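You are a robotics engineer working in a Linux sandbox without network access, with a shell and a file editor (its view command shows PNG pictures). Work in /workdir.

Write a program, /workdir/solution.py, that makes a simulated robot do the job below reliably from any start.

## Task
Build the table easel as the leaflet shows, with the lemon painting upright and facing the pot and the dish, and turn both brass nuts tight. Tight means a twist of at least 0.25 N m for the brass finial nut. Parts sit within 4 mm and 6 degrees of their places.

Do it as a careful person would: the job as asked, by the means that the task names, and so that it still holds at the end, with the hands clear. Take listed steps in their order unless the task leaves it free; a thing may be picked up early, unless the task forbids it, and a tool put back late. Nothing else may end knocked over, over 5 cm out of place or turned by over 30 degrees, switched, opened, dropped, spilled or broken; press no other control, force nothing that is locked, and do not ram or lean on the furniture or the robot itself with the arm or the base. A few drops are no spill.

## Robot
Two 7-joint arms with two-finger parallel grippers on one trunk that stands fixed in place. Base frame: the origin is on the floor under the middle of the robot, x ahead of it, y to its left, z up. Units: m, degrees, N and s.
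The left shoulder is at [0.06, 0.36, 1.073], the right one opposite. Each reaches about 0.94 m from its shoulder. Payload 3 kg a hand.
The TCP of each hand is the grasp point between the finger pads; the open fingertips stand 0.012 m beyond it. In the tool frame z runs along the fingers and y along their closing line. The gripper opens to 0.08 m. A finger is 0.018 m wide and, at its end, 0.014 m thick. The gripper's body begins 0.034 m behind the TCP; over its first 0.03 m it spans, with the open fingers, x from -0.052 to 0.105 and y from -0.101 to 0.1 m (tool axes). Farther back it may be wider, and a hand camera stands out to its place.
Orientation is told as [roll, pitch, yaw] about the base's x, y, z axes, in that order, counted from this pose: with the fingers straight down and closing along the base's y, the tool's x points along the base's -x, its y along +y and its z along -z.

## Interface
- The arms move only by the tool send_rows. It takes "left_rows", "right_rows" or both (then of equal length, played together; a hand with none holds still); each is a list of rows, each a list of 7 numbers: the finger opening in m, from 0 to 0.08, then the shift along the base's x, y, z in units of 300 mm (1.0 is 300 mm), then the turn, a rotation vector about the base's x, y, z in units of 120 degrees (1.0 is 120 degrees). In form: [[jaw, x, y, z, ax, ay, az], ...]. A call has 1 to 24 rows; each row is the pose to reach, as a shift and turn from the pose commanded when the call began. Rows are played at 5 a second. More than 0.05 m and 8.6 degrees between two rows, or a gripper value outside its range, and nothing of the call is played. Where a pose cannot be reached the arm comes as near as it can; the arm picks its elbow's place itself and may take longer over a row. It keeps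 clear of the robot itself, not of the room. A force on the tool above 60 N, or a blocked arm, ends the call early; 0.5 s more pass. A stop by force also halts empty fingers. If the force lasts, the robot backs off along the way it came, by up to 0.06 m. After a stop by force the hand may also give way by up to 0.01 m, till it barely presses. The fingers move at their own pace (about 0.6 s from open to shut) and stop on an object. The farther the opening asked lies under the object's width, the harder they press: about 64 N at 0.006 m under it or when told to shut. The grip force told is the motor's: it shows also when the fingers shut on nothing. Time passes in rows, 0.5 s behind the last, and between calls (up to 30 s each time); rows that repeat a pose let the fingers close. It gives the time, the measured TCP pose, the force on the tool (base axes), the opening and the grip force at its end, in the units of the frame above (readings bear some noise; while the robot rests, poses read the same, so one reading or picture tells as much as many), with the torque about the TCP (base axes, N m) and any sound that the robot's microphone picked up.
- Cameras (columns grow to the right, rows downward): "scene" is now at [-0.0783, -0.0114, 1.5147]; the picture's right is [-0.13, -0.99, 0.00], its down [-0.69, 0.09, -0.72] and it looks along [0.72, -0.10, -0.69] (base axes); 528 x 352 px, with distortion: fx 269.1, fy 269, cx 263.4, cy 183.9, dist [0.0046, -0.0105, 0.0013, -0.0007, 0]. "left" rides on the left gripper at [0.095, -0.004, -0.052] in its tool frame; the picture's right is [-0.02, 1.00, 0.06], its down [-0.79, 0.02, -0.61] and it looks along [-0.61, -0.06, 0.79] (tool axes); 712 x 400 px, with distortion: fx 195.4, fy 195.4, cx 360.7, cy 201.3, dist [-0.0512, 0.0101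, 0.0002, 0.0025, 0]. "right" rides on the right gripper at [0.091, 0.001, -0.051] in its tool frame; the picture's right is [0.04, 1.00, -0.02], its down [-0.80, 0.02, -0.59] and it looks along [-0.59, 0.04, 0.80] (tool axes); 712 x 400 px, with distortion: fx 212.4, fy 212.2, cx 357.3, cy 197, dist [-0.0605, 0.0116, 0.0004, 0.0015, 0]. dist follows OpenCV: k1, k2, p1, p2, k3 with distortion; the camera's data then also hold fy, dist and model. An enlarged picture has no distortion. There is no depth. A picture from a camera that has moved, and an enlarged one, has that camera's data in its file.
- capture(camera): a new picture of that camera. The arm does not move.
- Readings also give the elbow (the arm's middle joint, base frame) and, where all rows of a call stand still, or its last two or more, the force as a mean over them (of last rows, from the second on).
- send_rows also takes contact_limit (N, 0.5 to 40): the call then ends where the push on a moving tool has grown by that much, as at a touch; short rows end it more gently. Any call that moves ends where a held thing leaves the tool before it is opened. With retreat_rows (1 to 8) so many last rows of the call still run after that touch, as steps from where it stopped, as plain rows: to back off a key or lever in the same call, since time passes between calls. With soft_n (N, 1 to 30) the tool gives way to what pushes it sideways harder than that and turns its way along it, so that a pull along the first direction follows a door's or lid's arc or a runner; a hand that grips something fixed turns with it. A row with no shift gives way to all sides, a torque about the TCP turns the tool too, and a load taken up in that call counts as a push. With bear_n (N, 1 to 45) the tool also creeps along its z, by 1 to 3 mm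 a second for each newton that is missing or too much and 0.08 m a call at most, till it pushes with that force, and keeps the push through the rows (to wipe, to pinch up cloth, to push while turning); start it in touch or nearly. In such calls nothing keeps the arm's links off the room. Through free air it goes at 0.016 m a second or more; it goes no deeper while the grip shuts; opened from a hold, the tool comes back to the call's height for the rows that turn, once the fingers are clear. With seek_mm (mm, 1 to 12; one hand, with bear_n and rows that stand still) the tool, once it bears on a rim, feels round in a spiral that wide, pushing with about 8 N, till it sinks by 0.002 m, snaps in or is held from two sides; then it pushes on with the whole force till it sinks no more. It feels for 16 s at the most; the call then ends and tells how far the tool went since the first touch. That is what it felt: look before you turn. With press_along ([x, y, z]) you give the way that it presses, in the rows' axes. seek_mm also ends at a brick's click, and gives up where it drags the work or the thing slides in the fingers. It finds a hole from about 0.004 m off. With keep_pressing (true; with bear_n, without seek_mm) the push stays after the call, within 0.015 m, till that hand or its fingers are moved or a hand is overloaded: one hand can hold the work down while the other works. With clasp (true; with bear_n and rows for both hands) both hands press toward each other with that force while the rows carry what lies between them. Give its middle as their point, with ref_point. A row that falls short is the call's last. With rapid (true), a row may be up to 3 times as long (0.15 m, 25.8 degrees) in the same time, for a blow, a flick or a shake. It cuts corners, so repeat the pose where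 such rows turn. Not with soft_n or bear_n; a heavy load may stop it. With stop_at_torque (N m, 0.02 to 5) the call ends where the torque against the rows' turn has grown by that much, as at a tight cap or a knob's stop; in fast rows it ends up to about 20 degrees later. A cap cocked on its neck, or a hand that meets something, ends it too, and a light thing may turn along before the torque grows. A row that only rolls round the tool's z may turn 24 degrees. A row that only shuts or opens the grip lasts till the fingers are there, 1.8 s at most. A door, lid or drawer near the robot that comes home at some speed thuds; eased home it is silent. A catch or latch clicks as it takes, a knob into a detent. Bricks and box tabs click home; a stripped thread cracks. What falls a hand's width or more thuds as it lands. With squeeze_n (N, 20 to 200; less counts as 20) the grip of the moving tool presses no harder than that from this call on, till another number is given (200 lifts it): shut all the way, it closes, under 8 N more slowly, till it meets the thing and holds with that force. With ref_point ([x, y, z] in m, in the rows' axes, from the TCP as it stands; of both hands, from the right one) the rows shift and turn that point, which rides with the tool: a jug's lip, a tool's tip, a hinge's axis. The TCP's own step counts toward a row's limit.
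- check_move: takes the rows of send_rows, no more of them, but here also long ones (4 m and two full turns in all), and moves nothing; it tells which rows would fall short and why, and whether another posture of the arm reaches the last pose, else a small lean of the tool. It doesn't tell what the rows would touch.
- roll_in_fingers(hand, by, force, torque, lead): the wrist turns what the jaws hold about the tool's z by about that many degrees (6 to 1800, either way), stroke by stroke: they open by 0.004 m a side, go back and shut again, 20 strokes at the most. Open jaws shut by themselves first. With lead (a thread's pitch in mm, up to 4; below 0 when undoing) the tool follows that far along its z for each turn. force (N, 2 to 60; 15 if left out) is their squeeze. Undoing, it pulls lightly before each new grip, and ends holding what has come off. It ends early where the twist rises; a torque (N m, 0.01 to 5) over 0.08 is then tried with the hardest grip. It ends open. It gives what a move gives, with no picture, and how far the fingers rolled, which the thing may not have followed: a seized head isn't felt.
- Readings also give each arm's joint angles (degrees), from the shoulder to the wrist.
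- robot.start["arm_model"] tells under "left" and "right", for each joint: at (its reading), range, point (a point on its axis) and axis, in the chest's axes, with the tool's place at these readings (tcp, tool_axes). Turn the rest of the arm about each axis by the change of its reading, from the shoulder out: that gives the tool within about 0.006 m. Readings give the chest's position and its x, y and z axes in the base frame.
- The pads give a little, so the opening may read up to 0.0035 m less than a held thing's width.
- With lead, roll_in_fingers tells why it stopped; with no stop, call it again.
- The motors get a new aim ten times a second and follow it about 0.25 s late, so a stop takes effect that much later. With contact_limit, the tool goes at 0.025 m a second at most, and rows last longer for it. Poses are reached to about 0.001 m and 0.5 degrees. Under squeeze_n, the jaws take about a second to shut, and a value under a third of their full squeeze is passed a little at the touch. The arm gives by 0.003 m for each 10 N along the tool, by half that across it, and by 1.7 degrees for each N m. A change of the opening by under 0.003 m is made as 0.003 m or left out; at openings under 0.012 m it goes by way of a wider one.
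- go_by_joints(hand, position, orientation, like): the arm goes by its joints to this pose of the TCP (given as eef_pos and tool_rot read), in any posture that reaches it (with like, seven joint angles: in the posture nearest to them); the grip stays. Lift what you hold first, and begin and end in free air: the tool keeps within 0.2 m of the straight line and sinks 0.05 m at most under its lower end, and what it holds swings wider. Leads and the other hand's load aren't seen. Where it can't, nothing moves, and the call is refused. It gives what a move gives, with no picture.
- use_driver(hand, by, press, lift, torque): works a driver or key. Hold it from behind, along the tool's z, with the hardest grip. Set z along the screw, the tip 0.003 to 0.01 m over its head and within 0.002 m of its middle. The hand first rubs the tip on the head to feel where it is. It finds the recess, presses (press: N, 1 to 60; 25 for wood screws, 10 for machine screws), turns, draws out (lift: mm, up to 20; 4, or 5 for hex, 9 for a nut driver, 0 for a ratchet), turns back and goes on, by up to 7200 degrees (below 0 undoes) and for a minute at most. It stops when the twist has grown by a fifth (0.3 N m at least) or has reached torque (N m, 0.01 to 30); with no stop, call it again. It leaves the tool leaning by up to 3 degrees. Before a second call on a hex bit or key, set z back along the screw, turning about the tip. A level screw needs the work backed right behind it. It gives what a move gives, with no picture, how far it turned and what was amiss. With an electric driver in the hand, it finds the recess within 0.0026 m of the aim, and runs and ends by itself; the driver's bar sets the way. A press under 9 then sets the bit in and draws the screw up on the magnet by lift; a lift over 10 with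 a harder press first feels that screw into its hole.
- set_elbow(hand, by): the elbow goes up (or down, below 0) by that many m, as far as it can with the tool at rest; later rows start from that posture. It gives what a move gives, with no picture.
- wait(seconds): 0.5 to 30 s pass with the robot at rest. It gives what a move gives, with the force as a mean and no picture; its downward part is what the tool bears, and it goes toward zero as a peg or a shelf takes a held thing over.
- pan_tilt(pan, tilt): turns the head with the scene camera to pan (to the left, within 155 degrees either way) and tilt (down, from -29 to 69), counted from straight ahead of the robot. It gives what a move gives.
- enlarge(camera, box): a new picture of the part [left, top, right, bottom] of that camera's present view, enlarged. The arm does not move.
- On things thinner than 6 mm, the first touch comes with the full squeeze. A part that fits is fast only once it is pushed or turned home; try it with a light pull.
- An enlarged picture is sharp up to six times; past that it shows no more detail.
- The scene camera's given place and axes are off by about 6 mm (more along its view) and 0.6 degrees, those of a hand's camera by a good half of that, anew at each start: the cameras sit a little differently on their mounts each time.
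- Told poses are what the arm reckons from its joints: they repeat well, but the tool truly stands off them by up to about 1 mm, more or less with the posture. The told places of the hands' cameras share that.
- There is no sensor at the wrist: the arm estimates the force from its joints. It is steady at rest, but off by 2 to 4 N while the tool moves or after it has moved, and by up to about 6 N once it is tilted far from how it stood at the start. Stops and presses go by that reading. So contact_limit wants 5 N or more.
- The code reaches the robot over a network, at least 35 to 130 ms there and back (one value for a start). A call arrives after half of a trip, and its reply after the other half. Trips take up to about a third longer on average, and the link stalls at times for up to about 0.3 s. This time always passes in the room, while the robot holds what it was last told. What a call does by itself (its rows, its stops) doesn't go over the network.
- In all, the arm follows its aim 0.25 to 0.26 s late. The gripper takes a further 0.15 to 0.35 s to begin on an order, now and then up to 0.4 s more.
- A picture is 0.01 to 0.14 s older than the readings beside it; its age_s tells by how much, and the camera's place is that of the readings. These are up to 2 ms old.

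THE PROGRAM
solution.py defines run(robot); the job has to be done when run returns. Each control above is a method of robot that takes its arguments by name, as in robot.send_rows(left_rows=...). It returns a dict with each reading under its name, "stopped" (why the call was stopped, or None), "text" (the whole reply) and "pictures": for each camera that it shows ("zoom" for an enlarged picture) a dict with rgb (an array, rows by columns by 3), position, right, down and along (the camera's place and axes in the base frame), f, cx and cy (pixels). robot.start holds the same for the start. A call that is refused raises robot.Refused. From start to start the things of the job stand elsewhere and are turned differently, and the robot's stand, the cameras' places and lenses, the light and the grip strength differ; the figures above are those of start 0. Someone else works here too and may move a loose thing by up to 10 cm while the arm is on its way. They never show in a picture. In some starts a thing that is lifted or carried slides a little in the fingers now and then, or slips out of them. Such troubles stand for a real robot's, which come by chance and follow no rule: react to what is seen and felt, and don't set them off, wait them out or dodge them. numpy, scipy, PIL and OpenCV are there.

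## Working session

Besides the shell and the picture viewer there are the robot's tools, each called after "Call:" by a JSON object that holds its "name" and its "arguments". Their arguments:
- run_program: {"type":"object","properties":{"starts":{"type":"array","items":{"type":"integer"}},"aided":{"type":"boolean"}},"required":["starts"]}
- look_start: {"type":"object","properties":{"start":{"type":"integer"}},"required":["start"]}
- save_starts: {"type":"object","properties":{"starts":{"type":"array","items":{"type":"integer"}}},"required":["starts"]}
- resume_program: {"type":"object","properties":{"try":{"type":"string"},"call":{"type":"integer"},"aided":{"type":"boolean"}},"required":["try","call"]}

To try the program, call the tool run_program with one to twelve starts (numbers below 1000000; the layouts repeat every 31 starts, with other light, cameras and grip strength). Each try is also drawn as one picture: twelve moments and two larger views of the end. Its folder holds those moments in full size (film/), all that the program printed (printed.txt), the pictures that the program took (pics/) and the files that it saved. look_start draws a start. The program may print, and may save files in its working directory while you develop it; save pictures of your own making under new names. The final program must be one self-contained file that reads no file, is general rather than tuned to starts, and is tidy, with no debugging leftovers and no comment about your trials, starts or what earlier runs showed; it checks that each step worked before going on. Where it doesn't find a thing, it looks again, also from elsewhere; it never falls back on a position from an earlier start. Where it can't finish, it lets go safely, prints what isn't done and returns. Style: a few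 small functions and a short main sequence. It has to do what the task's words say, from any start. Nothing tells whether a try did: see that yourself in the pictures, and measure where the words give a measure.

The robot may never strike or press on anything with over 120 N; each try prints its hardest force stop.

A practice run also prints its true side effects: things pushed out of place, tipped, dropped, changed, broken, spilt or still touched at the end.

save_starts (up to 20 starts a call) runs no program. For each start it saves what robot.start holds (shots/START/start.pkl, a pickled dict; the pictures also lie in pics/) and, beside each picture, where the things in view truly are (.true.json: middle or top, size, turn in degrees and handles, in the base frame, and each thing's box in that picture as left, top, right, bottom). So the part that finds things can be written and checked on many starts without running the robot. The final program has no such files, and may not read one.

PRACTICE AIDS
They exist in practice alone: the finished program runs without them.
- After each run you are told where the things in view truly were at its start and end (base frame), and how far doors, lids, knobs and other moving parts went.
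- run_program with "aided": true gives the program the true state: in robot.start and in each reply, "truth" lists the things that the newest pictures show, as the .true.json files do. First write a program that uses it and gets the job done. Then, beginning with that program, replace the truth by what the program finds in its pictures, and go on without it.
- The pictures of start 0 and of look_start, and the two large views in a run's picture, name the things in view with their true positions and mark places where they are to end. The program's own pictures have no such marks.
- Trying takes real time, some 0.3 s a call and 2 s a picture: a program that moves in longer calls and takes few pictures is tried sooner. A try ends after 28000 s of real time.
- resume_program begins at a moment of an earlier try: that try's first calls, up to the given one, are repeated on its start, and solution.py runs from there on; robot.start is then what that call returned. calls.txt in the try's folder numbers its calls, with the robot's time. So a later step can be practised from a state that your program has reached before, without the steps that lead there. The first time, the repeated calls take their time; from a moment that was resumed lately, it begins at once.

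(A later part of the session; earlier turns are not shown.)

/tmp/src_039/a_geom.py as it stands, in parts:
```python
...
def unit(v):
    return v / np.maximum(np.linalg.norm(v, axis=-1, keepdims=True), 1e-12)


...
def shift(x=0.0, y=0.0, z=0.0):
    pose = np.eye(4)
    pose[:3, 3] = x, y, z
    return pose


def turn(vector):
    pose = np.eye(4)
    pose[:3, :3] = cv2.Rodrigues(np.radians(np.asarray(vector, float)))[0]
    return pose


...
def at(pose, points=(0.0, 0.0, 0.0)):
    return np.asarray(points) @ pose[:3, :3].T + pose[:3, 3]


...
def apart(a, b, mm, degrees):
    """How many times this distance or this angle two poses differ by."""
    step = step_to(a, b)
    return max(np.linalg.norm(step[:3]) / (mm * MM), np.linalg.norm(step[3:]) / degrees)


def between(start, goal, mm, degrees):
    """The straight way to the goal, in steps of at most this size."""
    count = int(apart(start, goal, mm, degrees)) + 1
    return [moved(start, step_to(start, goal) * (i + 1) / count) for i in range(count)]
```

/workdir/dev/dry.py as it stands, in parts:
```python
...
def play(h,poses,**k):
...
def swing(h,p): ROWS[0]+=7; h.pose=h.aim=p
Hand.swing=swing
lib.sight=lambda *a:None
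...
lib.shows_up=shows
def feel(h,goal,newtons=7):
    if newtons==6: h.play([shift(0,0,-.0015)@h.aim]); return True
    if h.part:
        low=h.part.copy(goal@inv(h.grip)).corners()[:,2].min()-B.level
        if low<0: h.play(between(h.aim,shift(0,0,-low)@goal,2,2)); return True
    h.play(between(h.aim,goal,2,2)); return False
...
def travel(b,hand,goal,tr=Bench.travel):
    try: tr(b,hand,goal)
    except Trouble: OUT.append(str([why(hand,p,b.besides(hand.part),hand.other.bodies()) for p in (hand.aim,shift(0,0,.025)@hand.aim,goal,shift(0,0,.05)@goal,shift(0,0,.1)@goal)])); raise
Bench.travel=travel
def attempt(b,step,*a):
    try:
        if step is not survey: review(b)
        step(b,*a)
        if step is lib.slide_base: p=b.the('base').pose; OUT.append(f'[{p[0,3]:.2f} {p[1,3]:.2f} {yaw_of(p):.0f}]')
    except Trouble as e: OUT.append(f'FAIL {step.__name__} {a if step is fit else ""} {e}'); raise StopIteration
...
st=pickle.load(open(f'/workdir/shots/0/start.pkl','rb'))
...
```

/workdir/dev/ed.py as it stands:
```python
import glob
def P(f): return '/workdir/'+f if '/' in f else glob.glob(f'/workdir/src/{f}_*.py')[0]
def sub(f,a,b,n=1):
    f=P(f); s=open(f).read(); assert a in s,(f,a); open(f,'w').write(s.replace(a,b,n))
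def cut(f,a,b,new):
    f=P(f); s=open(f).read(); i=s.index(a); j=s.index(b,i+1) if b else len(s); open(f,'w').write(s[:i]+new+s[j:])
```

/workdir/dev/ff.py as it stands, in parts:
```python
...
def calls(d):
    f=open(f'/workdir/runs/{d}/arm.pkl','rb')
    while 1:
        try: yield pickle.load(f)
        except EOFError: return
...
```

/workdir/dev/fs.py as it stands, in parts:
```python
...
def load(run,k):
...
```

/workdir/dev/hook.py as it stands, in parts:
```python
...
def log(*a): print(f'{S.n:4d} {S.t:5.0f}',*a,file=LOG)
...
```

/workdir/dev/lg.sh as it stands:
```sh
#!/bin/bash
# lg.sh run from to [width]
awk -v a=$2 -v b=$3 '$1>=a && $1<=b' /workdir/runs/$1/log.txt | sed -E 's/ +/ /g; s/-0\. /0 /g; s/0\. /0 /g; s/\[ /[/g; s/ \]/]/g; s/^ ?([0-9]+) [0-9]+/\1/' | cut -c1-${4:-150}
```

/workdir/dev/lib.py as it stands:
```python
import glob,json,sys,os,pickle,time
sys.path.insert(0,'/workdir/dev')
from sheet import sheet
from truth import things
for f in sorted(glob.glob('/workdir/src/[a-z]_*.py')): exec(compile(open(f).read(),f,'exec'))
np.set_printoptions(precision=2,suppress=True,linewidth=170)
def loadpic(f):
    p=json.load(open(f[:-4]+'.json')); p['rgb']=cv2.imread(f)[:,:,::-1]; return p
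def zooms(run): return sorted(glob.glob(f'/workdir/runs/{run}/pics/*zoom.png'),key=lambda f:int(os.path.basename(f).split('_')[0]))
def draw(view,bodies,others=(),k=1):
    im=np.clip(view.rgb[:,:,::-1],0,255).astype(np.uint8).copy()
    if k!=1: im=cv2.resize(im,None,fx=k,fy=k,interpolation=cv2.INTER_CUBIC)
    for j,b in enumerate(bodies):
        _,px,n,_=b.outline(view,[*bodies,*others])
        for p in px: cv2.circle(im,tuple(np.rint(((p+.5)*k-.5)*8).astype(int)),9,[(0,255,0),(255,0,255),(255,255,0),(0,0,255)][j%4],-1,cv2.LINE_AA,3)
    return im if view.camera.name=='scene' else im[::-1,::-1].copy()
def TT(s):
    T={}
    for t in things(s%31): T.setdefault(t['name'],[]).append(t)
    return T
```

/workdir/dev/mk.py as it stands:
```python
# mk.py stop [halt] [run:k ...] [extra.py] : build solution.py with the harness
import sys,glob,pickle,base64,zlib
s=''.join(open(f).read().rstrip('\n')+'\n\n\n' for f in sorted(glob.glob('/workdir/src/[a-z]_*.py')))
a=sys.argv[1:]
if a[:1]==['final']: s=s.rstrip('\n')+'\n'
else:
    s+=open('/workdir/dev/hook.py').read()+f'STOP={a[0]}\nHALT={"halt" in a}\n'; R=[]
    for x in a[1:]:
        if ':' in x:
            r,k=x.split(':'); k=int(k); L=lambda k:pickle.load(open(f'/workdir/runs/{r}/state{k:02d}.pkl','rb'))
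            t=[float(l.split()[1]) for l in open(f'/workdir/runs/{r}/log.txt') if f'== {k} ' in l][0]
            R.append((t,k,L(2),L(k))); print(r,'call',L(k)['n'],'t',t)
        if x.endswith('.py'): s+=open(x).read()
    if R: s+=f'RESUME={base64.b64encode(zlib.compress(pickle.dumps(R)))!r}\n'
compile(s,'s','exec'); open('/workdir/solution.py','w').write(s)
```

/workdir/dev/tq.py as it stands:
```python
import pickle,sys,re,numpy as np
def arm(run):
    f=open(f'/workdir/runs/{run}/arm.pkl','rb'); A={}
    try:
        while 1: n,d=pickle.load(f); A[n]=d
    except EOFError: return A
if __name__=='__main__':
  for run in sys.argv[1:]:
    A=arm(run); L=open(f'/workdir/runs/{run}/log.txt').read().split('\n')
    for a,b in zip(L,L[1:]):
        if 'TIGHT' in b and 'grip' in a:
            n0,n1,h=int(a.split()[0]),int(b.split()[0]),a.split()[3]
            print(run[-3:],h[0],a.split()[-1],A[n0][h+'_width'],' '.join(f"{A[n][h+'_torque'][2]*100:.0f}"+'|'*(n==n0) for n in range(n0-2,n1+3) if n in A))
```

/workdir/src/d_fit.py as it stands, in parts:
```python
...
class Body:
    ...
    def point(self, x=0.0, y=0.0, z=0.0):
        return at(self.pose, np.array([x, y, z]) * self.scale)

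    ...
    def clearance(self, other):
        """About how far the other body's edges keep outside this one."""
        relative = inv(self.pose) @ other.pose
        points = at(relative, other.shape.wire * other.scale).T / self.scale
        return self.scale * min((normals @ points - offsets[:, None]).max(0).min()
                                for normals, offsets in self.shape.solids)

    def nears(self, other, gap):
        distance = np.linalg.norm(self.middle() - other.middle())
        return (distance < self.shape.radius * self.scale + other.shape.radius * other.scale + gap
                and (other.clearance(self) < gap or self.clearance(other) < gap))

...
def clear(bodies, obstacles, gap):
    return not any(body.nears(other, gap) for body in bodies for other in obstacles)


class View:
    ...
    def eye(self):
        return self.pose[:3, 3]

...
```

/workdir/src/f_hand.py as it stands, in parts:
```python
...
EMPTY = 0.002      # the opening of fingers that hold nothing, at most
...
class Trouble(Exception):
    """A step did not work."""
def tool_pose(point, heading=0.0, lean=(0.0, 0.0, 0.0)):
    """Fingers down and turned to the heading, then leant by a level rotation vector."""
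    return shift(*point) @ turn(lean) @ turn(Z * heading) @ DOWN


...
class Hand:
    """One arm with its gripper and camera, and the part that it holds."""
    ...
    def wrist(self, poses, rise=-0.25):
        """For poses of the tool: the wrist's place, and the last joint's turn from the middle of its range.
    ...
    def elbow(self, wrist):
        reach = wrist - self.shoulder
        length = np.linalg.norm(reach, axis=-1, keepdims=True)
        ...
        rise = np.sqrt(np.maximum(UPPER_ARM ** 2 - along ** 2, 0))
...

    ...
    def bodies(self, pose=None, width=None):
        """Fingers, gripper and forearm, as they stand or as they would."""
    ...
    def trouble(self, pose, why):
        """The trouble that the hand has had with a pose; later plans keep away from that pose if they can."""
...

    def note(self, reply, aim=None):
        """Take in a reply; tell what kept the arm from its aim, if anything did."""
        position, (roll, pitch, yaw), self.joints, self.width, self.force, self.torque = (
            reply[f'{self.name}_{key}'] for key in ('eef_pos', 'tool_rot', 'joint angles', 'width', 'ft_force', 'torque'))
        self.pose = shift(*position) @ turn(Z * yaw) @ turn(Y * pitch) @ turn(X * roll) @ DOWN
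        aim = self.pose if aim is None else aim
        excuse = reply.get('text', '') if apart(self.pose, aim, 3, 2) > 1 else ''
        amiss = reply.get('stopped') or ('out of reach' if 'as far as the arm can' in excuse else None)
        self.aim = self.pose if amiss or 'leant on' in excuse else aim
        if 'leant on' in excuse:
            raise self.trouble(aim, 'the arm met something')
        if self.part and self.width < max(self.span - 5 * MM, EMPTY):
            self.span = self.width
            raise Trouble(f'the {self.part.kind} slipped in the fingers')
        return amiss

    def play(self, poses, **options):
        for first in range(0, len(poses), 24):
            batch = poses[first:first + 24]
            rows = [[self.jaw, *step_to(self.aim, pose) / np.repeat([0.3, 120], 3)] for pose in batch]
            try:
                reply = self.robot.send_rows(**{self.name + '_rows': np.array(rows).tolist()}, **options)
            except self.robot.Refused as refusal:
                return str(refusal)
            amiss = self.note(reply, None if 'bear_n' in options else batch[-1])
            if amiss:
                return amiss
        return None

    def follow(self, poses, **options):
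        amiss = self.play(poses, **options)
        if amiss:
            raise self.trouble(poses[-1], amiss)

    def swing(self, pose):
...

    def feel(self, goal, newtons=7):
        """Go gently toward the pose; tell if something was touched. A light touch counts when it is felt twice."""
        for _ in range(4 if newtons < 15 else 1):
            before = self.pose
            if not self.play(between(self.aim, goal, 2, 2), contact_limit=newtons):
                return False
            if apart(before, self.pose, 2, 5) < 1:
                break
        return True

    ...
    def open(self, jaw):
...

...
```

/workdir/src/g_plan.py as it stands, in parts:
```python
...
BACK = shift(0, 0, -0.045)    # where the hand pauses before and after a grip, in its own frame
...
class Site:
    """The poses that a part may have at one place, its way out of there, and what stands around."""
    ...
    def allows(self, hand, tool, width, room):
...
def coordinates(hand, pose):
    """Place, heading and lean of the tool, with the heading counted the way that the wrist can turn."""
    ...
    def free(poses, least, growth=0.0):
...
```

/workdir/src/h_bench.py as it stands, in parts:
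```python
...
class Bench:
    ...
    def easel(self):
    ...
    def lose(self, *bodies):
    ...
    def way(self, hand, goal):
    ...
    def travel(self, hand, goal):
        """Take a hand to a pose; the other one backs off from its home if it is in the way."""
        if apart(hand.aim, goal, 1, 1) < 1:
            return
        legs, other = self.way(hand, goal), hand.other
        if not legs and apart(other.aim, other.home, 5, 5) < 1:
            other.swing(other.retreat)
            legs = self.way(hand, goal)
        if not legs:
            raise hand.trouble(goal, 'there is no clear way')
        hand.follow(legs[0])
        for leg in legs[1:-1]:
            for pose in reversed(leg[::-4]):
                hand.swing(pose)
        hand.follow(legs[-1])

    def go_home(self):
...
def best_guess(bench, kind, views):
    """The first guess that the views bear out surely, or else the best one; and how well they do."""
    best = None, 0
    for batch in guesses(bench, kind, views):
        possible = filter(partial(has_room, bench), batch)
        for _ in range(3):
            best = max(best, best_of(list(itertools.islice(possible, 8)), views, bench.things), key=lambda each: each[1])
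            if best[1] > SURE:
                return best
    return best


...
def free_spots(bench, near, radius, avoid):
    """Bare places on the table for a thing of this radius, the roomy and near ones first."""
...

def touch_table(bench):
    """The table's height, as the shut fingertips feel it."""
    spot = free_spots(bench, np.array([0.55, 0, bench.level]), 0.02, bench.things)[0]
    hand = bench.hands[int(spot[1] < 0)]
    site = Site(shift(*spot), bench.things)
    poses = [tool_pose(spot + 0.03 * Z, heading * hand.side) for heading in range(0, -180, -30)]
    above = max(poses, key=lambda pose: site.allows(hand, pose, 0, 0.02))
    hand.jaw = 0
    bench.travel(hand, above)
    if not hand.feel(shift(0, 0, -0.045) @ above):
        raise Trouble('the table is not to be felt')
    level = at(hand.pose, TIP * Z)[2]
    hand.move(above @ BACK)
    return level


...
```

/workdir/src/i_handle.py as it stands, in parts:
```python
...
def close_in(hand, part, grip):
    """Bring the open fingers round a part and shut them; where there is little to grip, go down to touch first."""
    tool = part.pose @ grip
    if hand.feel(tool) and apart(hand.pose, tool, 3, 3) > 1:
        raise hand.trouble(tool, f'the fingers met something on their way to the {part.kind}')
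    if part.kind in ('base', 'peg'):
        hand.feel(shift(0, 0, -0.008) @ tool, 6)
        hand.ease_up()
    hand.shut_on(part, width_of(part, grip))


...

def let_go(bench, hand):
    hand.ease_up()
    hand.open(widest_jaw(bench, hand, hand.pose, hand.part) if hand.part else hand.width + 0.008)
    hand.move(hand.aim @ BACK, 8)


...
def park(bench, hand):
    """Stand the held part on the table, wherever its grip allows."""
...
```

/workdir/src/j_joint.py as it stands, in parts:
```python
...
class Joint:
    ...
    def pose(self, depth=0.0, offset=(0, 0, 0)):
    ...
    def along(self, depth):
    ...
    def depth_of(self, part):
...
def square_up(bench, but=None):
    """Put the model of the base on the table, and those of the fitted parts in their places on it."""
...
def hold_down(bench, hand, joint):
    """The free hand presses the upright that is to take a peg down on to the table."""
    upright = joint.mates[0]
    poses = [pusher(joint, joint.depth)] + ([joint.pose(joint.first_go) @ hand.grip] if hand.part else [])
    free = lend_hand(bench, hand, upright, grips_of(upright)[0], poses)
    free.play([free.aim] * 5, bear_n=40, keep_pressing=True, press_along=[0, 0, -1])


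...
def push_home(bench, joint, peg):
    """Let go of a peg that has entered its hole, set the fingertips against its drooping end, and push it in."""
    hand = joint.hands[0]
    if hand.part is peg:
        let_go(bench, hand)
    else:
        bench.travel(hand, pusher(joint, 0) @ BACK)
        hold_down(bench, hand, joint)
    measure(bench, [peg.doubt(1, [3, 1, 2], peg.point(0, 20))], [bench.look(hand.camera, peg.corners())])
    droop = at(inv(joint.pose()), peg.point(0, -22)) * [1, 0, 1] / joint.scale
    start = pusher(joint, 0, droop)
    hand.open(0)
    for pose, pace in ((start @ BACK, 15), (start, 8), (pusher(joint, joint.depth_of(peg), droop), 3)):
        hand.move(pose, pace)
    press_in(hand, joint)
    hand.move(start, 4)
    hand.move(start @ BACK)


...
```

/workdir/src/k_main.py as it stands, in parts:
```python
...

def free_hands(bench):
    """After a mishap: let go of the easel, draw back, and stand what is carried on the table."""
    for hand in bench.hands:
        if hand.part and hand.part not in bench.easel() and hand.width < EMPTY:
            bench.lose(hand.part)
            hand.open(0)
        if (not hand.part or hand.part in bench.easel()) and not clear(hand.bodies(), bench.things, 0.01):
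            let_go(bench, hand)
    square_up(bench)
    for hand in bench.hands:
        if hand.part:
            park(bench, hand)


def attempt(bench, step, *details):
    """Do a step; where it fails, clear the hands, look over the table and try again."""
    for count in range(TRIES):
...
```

```bash
cd /workdir/dev; cat rm.py | head -30; cat > fa2.py <<'EOF'
import dry,lib
from dry import *
from tq import arm
from fs import load
def fk(name,q):
    m=st['arm_model'][name]; T=np.eye(4); P=[]
    for j,a in zip(m['joints'],q):
        p=np.array(j['point']); P.append(at(T,p)+[0,0,1.0728]); T=T@shift(*p)@turn(np.array(j['axis'])*(a-j['at']))@shift(*-p)
    return np.array(P)
if __name__=='__main__':
  run,k=sys.argv[1:3]; A=arm(run); B=load(run,k)
  for n in map(int,sys.argv[3:]):
    for h in B.hands:
        h.note({**st,**A[n],'text':''}); P=fk(h.name,h.joints); w=h.wrist(h.pose,.3)[0]
        print(n,h.name,coordinates(h,h.pose)*[1e3,1e3,1e3,1,1,1,1],h.joints,'\n   wrist',P[5]*1e3,'model',w*1e3,'elbow',P[3]*1e3,'model',h.elbow(w)*1e3)
        print('   near',[(a.kind,o.kind,round(min(a.clearance(o),o.clearance(a))*1e3)) for a in h.bodies()[2:] for o in B.things+h.other.bodies() if a.nears(o,.05)])
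  print([(b.kind,b.point(0,0,217)*1e3) for b in B.things if b.kind=='upright'])
EOF
python fa2.py 058_start266 6 403; python fa2.py 058_start253 9 558 560
```

```text
# offline replay of measurements
from lib import *
class Cam:
    def __init__(s,n,m): s.name=n; s.mount=m
def loadm(run,n):
    d=f'/workdir/runs/{run}'; m=pickle.load(open(f'{d}/m{n:04d}.pkl','rb')); Zs=zooms(run)
    en=[int(l.split()[0]) for l in open(d+'/calls.txt') if 'enlarge' in l]; en=en[len(en)-len(Zs):]
    off=0
    things=[Body(*t[:3]) for t in m['things']]; bodies=[]
    for k,p,s,pv,sp in m['bodies']: b=Body(k,p,s); b.pivot,b.spread=pv,sp; bodies.append(b)
    views=[View(loadpic(Zs[en.index(c+off)]),Cam(nm,mt),[Body(k,p,MM) for k,p in bl]) for c,nm,mt,bl in m['views']]
    return bodies,views,things+bodies
def crop(v,bodies,things,p,k=3,w=712,h=400):
    im=draw(v,bodies,things,k); im=im if v.camera.name=='scene' else im[::-1,::-1]
    im=cv2.getRectSubPix(np.ascontiguousarray(im),(w,h),tuple(v.project(p)*k)); return im if v.camera.name=='scene' else im[::-1,::-1].copy()
if __name__=='__main__':
    ims=[]
    for n in sys.argv[2:]:
        b,vs,t=loadm(sys.argv[1],int(n))
        for x in b: search(x,vs,t)
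        refine(b,vs,t)
        ims+=[crop(v,b,t,b[0].point(0,0,8),2.5) for v in vs[::len(vs)//2]]
    sheet(ims,'/tmp/s.jpg',2)Traceback (most recent call last):
  File "/workdir/dev/fa2.py", line 14, in <module>
    h.note({**st,**A[n],'text':''}); P=fk(h.name,h.joints); w=h.wrist(h.pose,.3)[0]
                                       ~~^^^^^^^^^^^^^^^^^
  File "/workdir/dev/fa2.py", line 7, in fk
    for j,a in zip(m['joints'],q):
                   ~^^^^^^^^^^
KeyError: 'joints'
Traceback (most recent call last):
  File "/workdir/dev/fa2.py", line 14, in <module>
    h.note({**st,**A[n],'text':''}); P=fk(h.name,h.joints); w=h.wrist(h.pose,.3)[0]
                                       ~~^^^^^^^^^^^^^^^^^
  File "/workdir/dev/fa2.py", line 7, in fk
    for j,a in zip(m['joints'],q):
                   ~^^^^^^^^^^
KeyError: 'joints'
```

```bash
cd /workdir/dev; python - <<'EOF'
import pickle
st=pickle.load(open(f'/workdir/shots/0/start.pkl','rb')); m=st['arm_model']['left']; print(type(m), str(m)[:300], list(m))
EOF
sed -i "s/    for j,a in zip(m\['joints'\],q):/    for pt,ax,a0,a in zip(m['point'],m['axis'],m['at'],q):/; s/np.array(j\['point'\])/np.array(pt)/; s/np.array(j\['axis'\])\*(a-j\['at'\])/np.array(ax)*(a-a0)/" fa2.py; python fa2.py 058_start266 6 403; python fa2.py 058_start253 9 558 560
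```

```text
<class 'dict'> {'at': [31.74, -15.08, 9.47, 132.18, 2.69, 62.72, 39.62], 'range': [[-164.0, 164.0], [-99.0, 99.0], [-164.0, 164.0], [6.0, 174.0], [-164.0, 164.0], [-33.0, 179.0], [-209.0, 119.0]], 'point': [[0.06, 0.36, 0.0], [0.06, 0.36, 0.0], [-0.0099, 0.4032, 0.3051], [0.0498, 0.3504, 0.3263], [0.3392, 0.1056,  ['at', 'range', 'point', 'axis', 'slides', 'tcp', 'tool_axes']
403 left [ 539.8  329.5 1180.1   -0.1   -0.    -0.2    0. ] [3.5, -14.6, 0.2, 118.6, 0.0, 75.8, 3.6] 
   wrist [ 451.86  334.45 1386.54] model [ 451.26  335.09 1386.79] elbow [  60.17  359.74 1399.4 ] model [  59.46  360.03 1399.6 ]
   near []
403 right [ 672.1  -197.8   799.6     0.25    0.63   -9.2     0.  ] [46.9, 41.8, -30.9, 112.0, 39.5, 27.1, -10.8] 
   wrist [ 554.46 -184.45  989.62] model [ 555.9  -225.53  990.18] elbow [ 270.93 -196.64 1261.22] model [ 302.18 -294.33 1282.05]
   near [('gripper', 'upright', 38), ('gripper', 'upright', 27), ('gripper', 'brace', 45), ('forearm', 'upright', 22)]
[('upright', array([691.43, -29.01, 944.71])), ('upright', array([ 576.13, -116.16,  944.71]))]
558 left [599.2   -0.7  826.8  -13.92  -8.55 -33.01   0.  ] [61.1, 39.2, -22.1, 122.2, 24.1, -9.4, 8.5] 
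   wrist [420.64  58.11 948.91] model [454.66 103.01 964.45] elbow [ 212.36  148.32 1269.39] model [ 266.77  225.35 1286.97]
   near [('gripper', 'base', 38), ('gripper', 'upright', 29), ('gripper', 'upright', -6), ('gripper', 'peg', 28)]
558 right [624.7   -6.1  919.2  166.58   1.44   3.87  -0.  ] [25.4, 31.5, 6.9, 96.5, -0.5, 54.7, -134.9] 
   wrist [ 564.91  -57.27 1129.46] model [ 562.59  -55.31 1129.71] elbow [ 268.01 -250.29 1299.46] model [ 260.2  -238.63 1300.72]
   near [('gripper', 'upright', 29), ('gripper', 'upright', 4), ('gripper', 'gripper', 3), ('forearm', 'gripper', 17)]
560 left [595.8    0.5  832.6  -13.92  -8.55 -33.01   0.  ] [62.1, 38.2, -22.9, 123.2, 24.3, -9.3, 8.5] 
   wrist [417.06  59.02 954.4 ] model [451.17 104.14 970.19] elbow [ 207.8   149.57 1274.15] model [ 262.73  227.4  1292.05]
   near [('gripper', 'base', 42), ('gripper', 'upright', 29), ('gripper', 'upright', -3), ('gripper', 'peg', 33), ('gripper', 'finger', 4), ('gripper', 'finger', 3), ('gripper', 'gripper', 3), ('gripper', 'forearm', 15), ('forearm', 'forearm', 49)]
560 right [624.5   -5.9  919.1  166.69   1.31   3.8   -0.  ] [25.4, 31.5, 6.9, 96.6, -0.5, 54.7, -134.9] 
   wrist [ 564.63  -57.4  1128.84] model [ 562.22  -54.8  1129.63] elbow [ 268.01 -250.29 1299.46] model [ 260.06 -238.42 1300.73]
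   near [('gripper', 'upright', 29), ('gripper', 'upright', 4), ('gripper', 'gripper', 2), ('forearm', 'gripper', 15), ('forearm', 'forearm', 48)]
[('upright', array([654.34, 132.28, 949.66])), ('upright', array([621.31,  -6.59, 949.66]))]
```

```bash
cd /workdir/dev; cat > /tmp/q.py <<'EOF'
from fa2 import *
A=arm('058_start266'); C={int(l.split()[0]):l.split()[3] for l in open('/workdir/runs/058_start266/calls.txt') if l[0].isdigit()}
for n in range(389,412):
    if n in A: print(n,C[n][:4],np.array(A[n]['right_eef_pos'])*1e3,np.array(A[n]['right_joint angles']).round())
B=load('058_start266',6); D=[]
for r in glob.glob('/workdir/runs/058_*'):
    A=arm(os.path.basename(r)); C={int(l.split()[0]):l.split()[3] for l in open(r+'/calls.txt') if l[0].isdigit()}
    for h in B.hands:
        last=None
        for n in A:
            h.note({**st,**A[n],'text':''})
            if last is not None and apart(last,h.pose,3,3)>1 and h.pose[2,3]<.86:
                P=fk(h.name,h.joints); w=h.wrist(h.pose,.3)[0]; e=h.elbow(w); inw=h.side*unit(np.cross(w-h.shoulder,Z))
                D.append((C[n][0]=='g',h.joints[5],(P[5]-w)@inw*1e3,(P[3]-e)@inw*1e3))
            last=h.pose
D=np.array(D)
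for g in (0,1):
  for lo,hi in ((-40,0),(0,15),(15,30),(30,45),(45,200)):
    s=D[(D[:,0]==g)&(D[:,1]>lo)&(D[:,1]<=hi)]
    if len(s): print(g,lo,hi,len(s),np.percentile(s[:,2],[1,10,50,90,99]).round(),np.percentile(s[:,3],[1,10,50,90,99]).round())
EOF
PYTHONPATH=. python /tmp/q.py
```

```text
Traceback (most recent call last):
  File "/tmp/q.py", line 1, in <module>
    from fa2 import *
  File "/workdir/dev/fa2.py", line 1, in <module>
    import dry,lib
  File "/workdir/dev/dry.py", line 1, in <module>
    import lib
  File "/workdir/dev/lib.py", line 3, in <module>
    from sheet import sheet
  File "/workdir/dev/sheet.py", line 1, in <module>
    import sys,cv2,numpy as np
ModuleNotFoundError: No module named 'cv2'
```

```bash
cd /workdir/dev; echo "PP=$PYTHONPATH"; cp /tmp/q.py q.py; python q.py
```

```text
389 go_b [ 632.3 -295.9 1066.4] [  4.   3.   2. 116.  -1.  58.   6.]
390 go_b [ 723.7 -261.8  950.9] [  8.  25.   0. 104.  -1.  45.   8.]
391 go_b [ 815.3 -227.   835.9] [10. 51. -0. 79. -2. 41.  9.]
392 send [ 815.4 -227.1  836.1] [10. 51. -0. 79. -2. 40.  9.]
394 send [ 815.4 -227.3  836.2] [10. 51. -0. 79. -2. 40.  9.]
395 send [ 822.9 -227.2  791.9] [10. 57. -0. 74. -2. 39.  9.]
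396 send [ 823.  -227.2  792. ] [10. 57. -0. 74. -2. 39.  9.]
397 send [ 823.1 -227.3  832.2] [10. 53. -0. 76. -2. 42.  9.]
398 send [ 822.6 -227.7  852.8] [10. 51. -0. 76. -2. 43.  9.]
399 go_b [ 668.5 -200.2  851.8] [ 53.  36. -37. 115.  35.  30.  -8.]
400 send [ 668.4 -199.9  812.1] [ 49.  40. -33. 114.  39.  27. -10.]
403 send [ 672.1 -197.8  799.6] [ 47.  42. -31. 112.  40.  27. -11.]
404 send [ 668.6 -200.2  832.5] [ 50.  38. -35. 114.  37.  31.  -9.]
405 send [ 668.6 -200.5  851.3] [ 52.  36. -37. 114.  35.  32.  -8.]
406 go_b [ 675.9 -218.6  851.9] [ 17.  29.  -4. 115.   2.  28.   5.]
407 go_b [ 704.8 -294.8  852.2] [  1.  32.   4. 110.   2.  32. -31.]
408 go_b [ 734.  -369.8  851.8] [-11.  36.  10. 102.   3.  38. -65.]
409 send [ 734.4 -370.1  812.2] [ -9.  41.   8. 101.   4.  35. -66.]
0 -40 0 162 [-35.  -7.   2.  49.  68.] [-125.  -20.   90.  132.  192.]
0 0 15 128 [-8. -6. -1. 16. 32.] [-160.  -54.   52.   87.  115.]
0 15 30 552 [-14.  -5.  -0.   7.  22.] [-153.  -13.    4.   78.   86.]
0 30 45 452 [-12.  -3.   1.   6.  16.] [-57. -33.   1.  19.  52.]
0 45 200 322 [-9. -5. -1.  3. 10.] [-70. -50. -14.   5.  29.]
1 -40 0 29 [-34. -18.   1.  30.  56.] [-120.  -76.   71.  130.  187.]
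1 0 15 70 [-16.  -8.   1.  22.  41.] [-60. -24.  41.  88. 158.]
1 15 30 258 [-11.  -3.   1.   7.  23.] [-67. -12.   1.  28.  70.]
1 30 45 332 [-13.  -4.   0.   6.  24.] [-62. -22.   0.  17.  64.]
1 45 200 153 [-12.  -2.  -0.   5.  14.] [-82. -42. -14.  13.  48.]
```

```bash
cd /workdir; cp solution.py /tmp/sol_058.py; cat > solution.py <<'EOF'
def run(robot):
    s=robot.start; print(s['right_elbow'],s['right_joint angles'])
    for by in (0.02,0.05):
        s=robot.set_elbow(hand='right',by=by); print(s['time'],s['right_eef_pos'],s['right_elbow'],s['right_joint angles'],s['stopped'])
EOF
```

```text
(no output)
```

Call:
{"name": "resume_program", "arguments": {"try": "058_start266", "call": 399}}

```text
start 266: the program ran to its end; ended at 559 s after 2 calls; force stops 1, the hardest at 60 N; side effects: easel brace is still touched; picture: runs/059_start266/film.png
truly, at the start (base frame, m): easel base middle [0.73, 0.016, 0.743], turned -79.0 degrees; easel upright middle [0.888, -0.171, 0.84], turned 92.0 degrees; easel brace middle [0.832, -0.173, 0.773], turned -88.0 degrees; ledge peg middle [0.732, -0.138, 0.734], turned -89.0 degrees; easel upright middle [0.89, -0.224, 0.84], turned 92.0 degrees; easel brace middle [0.834, -0.227, 0.773], turned -88.0 degrees; ledge peg middle [0.601, -0.258, 0.734], turned 171.0 degrees; easel ledge middle [0.772, 0.272, 0.738], turned -179.0 degrees; lemon painting middle [0.613, 0.334, 0.776], turned 76.0 degrees; dark clamp bar middle [0.765, 0.175, 0.737], turned 166.0 degrees; easel head rail middle [0.785, 0.332, 0.736], turned -2.0 degrees; blue water pot middle [0.746, -0.245, 0.749], turned 14.0 degrees; white paint dish middle [0.82, -0.307, 0.739], turned -12.0 degrees; brass finial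 nut middle [0.598, -0.17, 0.736], turned -112.0 degrees; brass finial nut middle [0.659, -0.309, 0.736], turned -110.0 degrees; slotted block middle [0.613, 0.334, 0.74], turned -104.0 degrees
truly, at the end (base frame, m): easel base middle [0.62, -0.054, 0.743], turned -143.0 degrees; easel upright middle [0.692, -0.029, 0.84], turned -143.0 degrees; easel brace middle [0.713, -0.057, 0.77], turned -143.0 degrees; ledge peg middle [0.578, 0.177, 0.734], turned -30.0 degrees; easel upright middle [0.577, -0.116, 0.84], turned -143.0 degrees; easel brace middle [0.68, -0.2, 0.834], turned -90.0 degrees; ledge peg middle [0.601, -0.258, 0.734], turned 171.0 degrees; easel ledge middle [0.772, 0.272, 0.738], turned -179.0 degrees; lemon painting middle [0.613, 0.334, 0.776], turned 76.0 degrees; dark clamp bar middle [0.765, 0.175, 0.737], turned 166.0 degrees; easel head rail middle [0.785, 0.332, 0.736], turned -2.0 degrees; blue water pot middle [0.746, -0.245, 0.749], turned 14.0 degrees; white paint dish middle [0.82, -0.307, 0.739], turned -12.0 degrees; brass finial nut middle [0.582, -0.339, 0.736], turned -114.0 degrees; brass finial nut middle [0.659, -0.309, 0.736], turned -110.0 degrees; parts block middle [0.857, -0.199, 0.745], turned -88.0 degrees
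[0.2439, -0.2011, 1.291] [52.6, 35.8, -37.4, 115.2, 35.3, 30.2, -7.6]
557.7 [0.6684, -0.2001, 0.8527] [0.2609, -0.2531, 1.3068] [35.1, 30.1, -19.7, 116.8, 14.9, 25.8, 5.8] None
558.6 [0.6684, -0.1999, 0.8525] [0.2609, -0.2531, 1.3068] [35.2, 30.1, -19.7, 116.8, 15.0, 25.8, 5.7] None
```

```bash
cd /workdir/dev; python mk.py final; cat > q.py <<'EOF'
from tq import *
np.set_printoptions(precision=1,suppress=True)
def show(run,a,b,hs):
    A=arm(run)
    for n in range(a,b+1):
        if n in A: print(n,*[f"{np.array(A[n][h+'_eef_pos'])*1e3} {A[n][h+'_ft_force']}" for h in hs])
show('058_start249',587,616,('left','right')); print(); show('058_start249',689,704,('left',)); print(); show('058_start262',230,233,('left',))
import glob,os
F=[]
for r in sorted(glob.glob('/workdir/runs/058_*')):
    A=arm(os.path.basename(r))
    for l in open(r+'/log.txt'):
        w=l.split()
        if w[2]=='==' : k=w[5] if len(w)>5 else ''
        if w[2]=='grip' and w[4]=='upright' and k=='peg': F.append((round(float(w[-1])),round(A[int(w[0])+1][w[3]+'_ft_force'][2]),round((A[int(w[0])+1][w[3]+'_eef_pos'][2]-A[int(w[0])][w[3]+'_eef_pos'][2])*1e3)))
print(F)
EOF
python q.py
```

```text
587 [595.2 -85.1 813. ] [-1.0, 0.8, -0.6] [654.7 -99.6 923.6] [0.1, -2.0, 1.2]
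588 [595.4 -85.1 813. ] [-0.9, 1.6, -0.6] [658.2 -98.3 919.4] [-0.9, -2.0, 1.7]
591 [596.4 -84.4 827.1] [-1.4, 2.2, -0.5] [658.3 -98.4 919.4] [-1.3, -2.1, 1.0]
592 [605.2 -86.5 826.6] [-1.2, 2.2, -0.6] [658.2 -98.3 919.4] [-1.3, -1.8, 1.2]
593 [616.7 -88.  826.3] [-0.7, 0.5, -1.1] [660.1 -98.5 919.6] [0.5, 0.0, 1.2]
594 [621.6 -90.8 827.1] [-13.8, 3.8, 1.6] [ 663.3 -100.8  920.5] [9.6, -3.4, 0.4]
595 [620.5 -91.1 826.8] [-4.6, 3.4, -0.6] [ 662.4 -100.4  920.4] [5.7, -3.2, 1.0]
596 [621.7 -91.  826.7] [-1.3, 1.6, -1.0] [660.4 -98.8 919.6] [2.1, -2.1, 1.3]
597 [595.3 -85.1 863.7] [1.0, 2.0, -2.6] [660.4 -98.7 919.5] [1.5, -1.9, 1.5]
599 [595.4 -85.2 863.7] [1.0, 1.9, -2.6] [660.4 -98.7 919.5] [1.9, -1.7, 1.5]
600 [566.1 -77.1 856.7] [-0.2, 0.7, -1.0] [660.4 -98.7 919.5] [2.4, -1.6, 1.3]
601 [591.  -82.4 819.6] [-1.3, 1.1, 0.2] [660.4 -98.7 919.5] [1.5, -1.6, 1.4]
602 [599.6 -84.9 819.3] [-4.1, 1.9, -0.2] [660.6 -98.7 919.5] [3.0, -1.4, 1.4]
603 [600.3 -86.3 819.1] [-7.7, 4.5, 0.1] [661.4 -99.1 919.9] [5.3, -1.9, 1.3]
604 [602.3 -86.  819.8] [-10.2, 4.4, -0.1] [662.3 -99.6 920.4] [7.5, -1.8, 1.3]
605 [604.  -86.9 819.4] [-14.0, 5.2, -0.4] [663.4 -99.8 921.2] [8.6, -4.0, 1.1]
606 [606.5 -86.  820.2] [-15.0, 4.1, -0.9] [ 664.  -100.2  922.4] [9.9, -4.7, 1.3]
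607 [609.3 -87.2 819.8] [-16.5, 5.3, -1.7] [ 664.5 -100.6  923.1] [10.1, -4.4, 3.5]
608 [610.6 -88.5 818.8] [-17.4, 5.2, -1.3] [ 665.1 -100.6  924. ] [11.3, -4.5, 4.0]
609 [613.6 -88.4 820. ] [-18.3, 5.4, -2.1] [ 665.5 -100.7  925.5] [11.8, -4.4, 6.3]
610 [615.9 -89.2 818.8] [-22.0, 6.8, -2.4] [ 666.  -100.7  926.3] [12.8, -3.5, 6.8]
611 [618.4 -88.8 819.5] [-20.8, 7.0, -4.4] [ 666.7 -101.   927.4] [14.6, -4.9, 8.7]
612 [620.6 -90.1 819. ] [-21.9, 7.2, -4.5] [ 667.  -100.9  928.4] [15.4, -5.0, 10.1]
613 [622.4 -90.7 819.7] [-23.2, 6.9, -6.2] [ 667.7 -101.1  929.4] [16.3, -5.5, 11.2]
614 [625.  -90.5 819.5] [-23.2, 6.9, -6.4] [ 668.  -101.4  930.4] [16.5, -6.1, 13.1]
615 [590.1 -82.6 819.4] [0.2, -0.1, -0.1] [665.1 -99.5 929.6] [7.9, -4.1, 16.2]
616 [565.2 -76.9 856.8] [0.2, 2.3, 0.1] [665.  -99.5 929.5] [8.1, -4.0, 16.5]

689 [622.5 -89.6 816.7] [-1.0, 2.7, -2.4]
690 [628.6 -90.8 817. ] [-1.5, 2.6, -1.9]
691 [628.4 -92.4 819.3] [-10.1, 4.1, -1.6]
692 [628.7 -92.5 819.4] [-15.3, 5.0, -1.7]
693 [629.  -92.6 820. ] [-20.9, 7.0, -0.7]
694 [630.8 -92.9 820.8] [-25.8, 5.6, -0.1]
695 [633.1 -93.1 820.7] [-26.3, 5.4, 0.9]
696 [637.2 -93.5 819.8] [-23.4, 3.7, -0.4]
697 [643.7 -94.2 823. ] [-15.3, 2.7, 1.8]
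698 [643.9 -94.5 822.8] [-23.1, 7.2, 8.4]
699 [644.2 -94.9 823. ] [-31.9, 11.6, 14.6]
700 [647.3 -96.1 822.2] [-31.9, 12.4, 18.0]
701 [647.5 -96.4 822.2] [-41.5, 14.6, 23.9]
702 [623.4 -89.2 817.1] [0.6, 0.0, -0.7]
703 [598.  -83.7 853.7] [1.4, 2.0, -1.3]
704 [598.4 -83.8 853.4] [1.2, 2.0, -1.3]

230 [726.1  96.8 781.3] [-0.3, 1.7, -0.6]
231 [726.6  96.6 778.8] [-0.2, 1.7, -1.3]
232 [727.   96.4 779.1] [-1.0, 0.8, 0.4]
233 [726.6  96.2 780.3] [-2.9, 2.3, 1.8]
[(32, 31, -4), (31, 2, -4), (31, 37, -1), (31, 26, -8), (39, 38, 0), (39, 39, 0), (45, 38, 0), (45, 38, 0), (66, 38, 0), (66, 39, 0), (38, 37, -1), (38, 38, 0), (62, 38, 0), (62, 40, 0), (60, 38, 0), (60, 39, 0), (46, 37, 0), (46, 39, 0), (55, 38, 0), (55, 39, 0), (60, 39, 0), (59, 38, 0), (60, 39, 0), (60, 39, 0), (61, 37, 0), (62, 38, 0)]
```

```bash
cd /workdir/dev; cat > e.py <<'EOF'
from ed import *
sub('j','''    free.play([free.aim] * 5, bear_n=40, keep_pressing=True, press_along=[0, 0, -1])
''','''    for _ in range(3):
        if free.force[2] < 33:
            free.play([free.aim] * 5, bear_n=40, keep_pressing=True, press_along=[0, 0, -1])
''')
sub('j','''    if hand.part is peg:
        let_go(bench, hand)
''','''    if hand.part is peg:
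        let_go(bench, hand, joint.along(min(joint.first_go - joint.depth_of(peg), 0)))
''')
sub('i','def let_go(bench, hand):\n','def let_go(bench, hand, away=np.eye(4)):\n')
sub('i','    hand.move(hand.aim @ BACK, 8)\n','    hand.move(away @ hand.aim @ BACK, 8)\n')
sub('i','hand.feel(shift(0, 0, -0.008) @ tool, 6)','hand.feel(shift(0, 0, -0.008) @ tool, 6, 1)')
sub('f','def feel(self, goal, newtons=7):','def feel(self, goal, newtons=7, mm=2):')
sub('f','between(self.aim, goal, 2, 2), contact_limit','between(self.aim, goal, mm, 2), contact_limit')
sub('dev/dry.py','def feel(h,goal,newtons=7):','def feel(h,goal,newtons=7,mm=2):')
cut('k','def free_hands(','def attempt(','''def free_hands(bench):
    """After a mishap: let go of the easel and draw back, whichever hand can first, and stand what is carried on the table."""
    for hand in bench.hands * 2:
        if hand.part and hand.part not in bench.easel() and hand.width < EMPTY:
            bench.lose(hand.part)
            hand.open(0)
        if (not hand.part or hand.part in bench.easel()) and not clear(hand.bodies(), bench.things, 0.01):
            with suppress(Trouble):
                let_go(bench, hand)
    square_up(bench)
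    for hand in bench.hands:
        if hand.part:
            park(bench, hand)


''')
cut('h','def touch_table(','    if not hand.feel(shift(0, 0, -0.045)','''def over_bare_table(bench):
    """A hand, and a pose that it can take just over a bare place on the table."""
    for spot in free_spots(bench, np.array([0.55, 0, bench.level]), 0.02, bench.things):
        hand, site = bench.hands[int(spot[1] < 0)], Site(shift(*spot), bench.things)
        for heading in range(0, -180, -30):
            pose = tool_pose(spot + 0.03 * Z, heading * hand.side)
            if site.allows(hand, pose, 0.06, 0.015) and bench.way(hand, pose):
                return hand, pose
    raise Trouble('there is no bare place on the table')


def touch_table(bench):
    """The table's height, as the shut fingertips feel it."""
    hand, above = over_bare_table(bench)
    hand.jaw = 0
    bench.travel(hand, above)
''')
sub('f','''        if amiss:
            raise self.trouble(pose, amiss)

    def move(''','''        if amiss:
            raise self.trouble(pose, amiss)

    def settle(self):
        """Raise the elbow if it has strayed from where the plans expect it, unless the wrist is nearly straight."""
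        if np.linalg.norm(self.elbow(self.wrist(self.pose, 0.3)[0]) - self.elbow_now) > 0.09 and self.joints[5] > 15:
            self.note(self.robot.set_elbow(hand=self.name, by=0.05), self.aim)

    def move(''')
sub('f','''        position, (roll, pitch, yaw), self.joints, self.width, self.force, self.torque = (
            reply[f'{self.name}_{key}'] for key in ('eef_pos', 'tool_rot', 'joint angles', 'width', 'ft_force', 'torque'))''',
'''        position, (roll, pitch, yaw), self.joints, self.elbow_now, self.width, self.force, self.torque = (
            reply[f'{self.name}_{key}'] for key in ('eef_pos', 'tool_rot', 'joint angles', 'elbow', 'width', 'ft_force', 'torque'))''')
sub('h','''                hand.swing(pose)
''','''                hand.swing(pose)
        hand.settle()
''')
sub('dev/dry.py','Hand.swing=swing','Hand.swing=swing; Hand.settle=lambda h:None')
EOF
python e.py; ./lg.sh 058_start258 1030 1175 150 | grep -v "feel\|meas | upr\|line" | sed 's/advance nut from//; s/meas | bas/b/' | head -50
```

```text
1033  [0.2 0.3 2.4 -0.1 -0.1 0.2] to 10 got -0.9
1038  [0 -0.9 2.3 -0.1 -0.1 0.2] to 10 got -0.9
1043 b [0 0.4 0.5 0 0 0] a86,89 | nut [-1.3 1.1 0.7 0.2 0.5 0] a79,41
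1049  [-0.2 4.7 2.6 0.2 0.3 -0.2] to 10 got 2.0
1052  [-0.3 -0.2 2.2 -0.3 -0.3 0.1] to 10 got -1.6
1057  [0.4 -0.1 2.1 0.1 -0.2 -0.4] to 10 got -1.6
1063  [-0.2 0.1 2.6 -0.2 0.2 0.1] to 10 got -1.6
1068 b [-0.2 -0.3 0.4 0 0 -0.1] a87,83 | nut [-0.5 0.2 0.1 0.1 0 0.1] a74,30
1076  [0.1 4.1 2.1 0 0.1 -0.1] to 10 got 1.9
1080  [0.4 0.4 2.3 -0.1 0.1 0.3] to 10 got -1.9
1087  [-0.7 -1.2 2.3 0 0 -0.2] to 10 got -2.1
1094  [0.1 -0.6 2.1 0 0 -0.2] to 10 got -2.0
1099 b [0.3 0.4 0.5 0 0 0] a86,91 | nut [2.8 -1.5 -1.3 -0.5 -0.8 0.2] a76,46
1103  [0.1 4.7 2.3 -0.2 -0.1 0.5] to 10 got -0.4
1108  [-1. 0.8 2.3 0.1 -0.1 0] to 10 got -0.2
1110 !! TROUBLE the nut does not go in ['run', 'attempt', 'fit', 'set_in']
1110 free_hands
1110 park 
1124 meas | nut [-0.5 -1.1 -2.9 0.3 -0.3 0.2] a74,0
1148 meas | nut [0.3 -0.7 0 0 0 2.] a87
1151 grip left nut 20.5/22.1 [-0.2 0.2 14.6] [-88.2 -0.2 0.3 0] 65.9
1166 meas | nut [0.1 0.4 0.5 0.3 -0.1 -0.5] a80,54
1169 b [0.7 -0.3 0.4 0 0 0] a83,86 | nut [0.2 0 -0.1 -0.1 0 0] a78,57
1174  [0 4.5 2.4 -0.3 0.2 -0.1] to 10 got 0.4
```

```bash
cd /workdir/dev; ./lg.sh 058_start258 985 1030 150 | grep -v "feel\|meas | upr\|line" | sed 's/advance nut from//; s/meas | bas/b/'; for d in ../runs/058_* ../runs/054_*; do grep "advance nut\|fit nut" $d/log.txt | awk '/==/{printf "|"; next}{printf "%s ",$NF}'; done
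```

```text
1000 meas | nut [-0.6 1.3 0 0 0 1.4] a87
1003 grip left nut 20.5/22.1 [-0.3 -0.1 14.7] [-88.6 0.1 -0.1 0] 66.2
1019 meas | nut [-0.2 0.7 0.1 0 0.2 0] a77,60
1022 b [0.6 -0.5 0.4 0 0 0.1] a89,86 | nut [-1.8 1.1 1.7 0.6 0.7 0.1] a80,47
1025  [0.1 5. 2.8 0.1 0 0.2] to 10 got -1.0
1029  [-0.1 -0.1 2.7 -0.1 -0.1 -0.3] to 10 got -0.9
|0.7 3.9 |0.1 3.4 |1.6 3.7 |0.1 2.3 |-1.0 -0.9 -0.9 -0.9 2.0 -1.6 -1.6 -1.6 1.9 -1.9 -2.1 -2.0 -0.4 -0.2 0.4 4.3 |0.2 3.8 |0.1 3.4 |-0.8 2.5 |1.1 4.1 |0.7 3.7 |0.1 3.0 |0.4 3.0 |0.9 2.9 |0.6 3.0 |0.8 4.2 |-0.4 3.0 |0.7 4.8 |-0.1 3.7 |0.8 4.3 |0.7 4.2 |0.6 4.6 |0.1 -0.1 4.0 |1.0 4.5 |-0.2 3.5 |0.4 4.7 |0.4 4.7 |0.3 3.7 |0.2 3.5 |0.8 3.4 |0.4 3.0 |0.9 4.1 |-0.0 3.5 |0.9 3.4 |0.3 0.9 2.9 |1.2 3.2 |0.4 2.6 |1.0 3.8 |0.8 3.6 |0.8 4.6 |-0.0 4.3 |0.9 4.2 |0.7 4.0 
```

View /workdir/runs/058_start258/m1068.jpg

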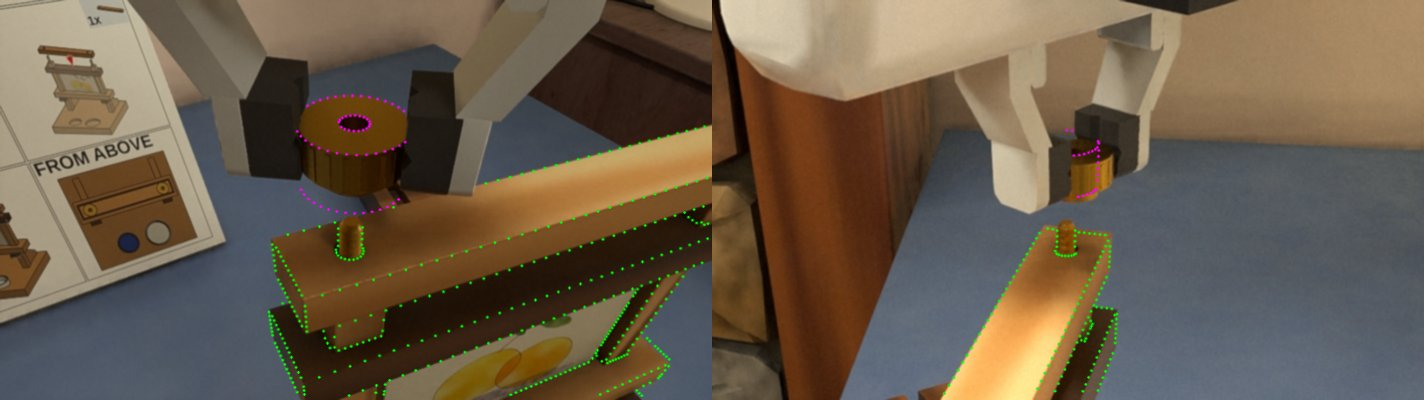

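```bash
cd /workdir/dev; python mk.py 9; OMP_NUM_THREADS=1 python dry.py 22 | cut -c1-200
```

```text
22 35s 1083 Rpe0 Lba0 [0.62 -0.06 -143] Rup0 Rup0 Rbr20 Rbr5 Rbr30 Lba0 [0.64 -0.02 -103] Rpe30 !gr-upright@hold_down/lend_hand/close_in/feel Lup15 !gr-upright@set_in/<lambda>/advance/feel !gr-upright
```

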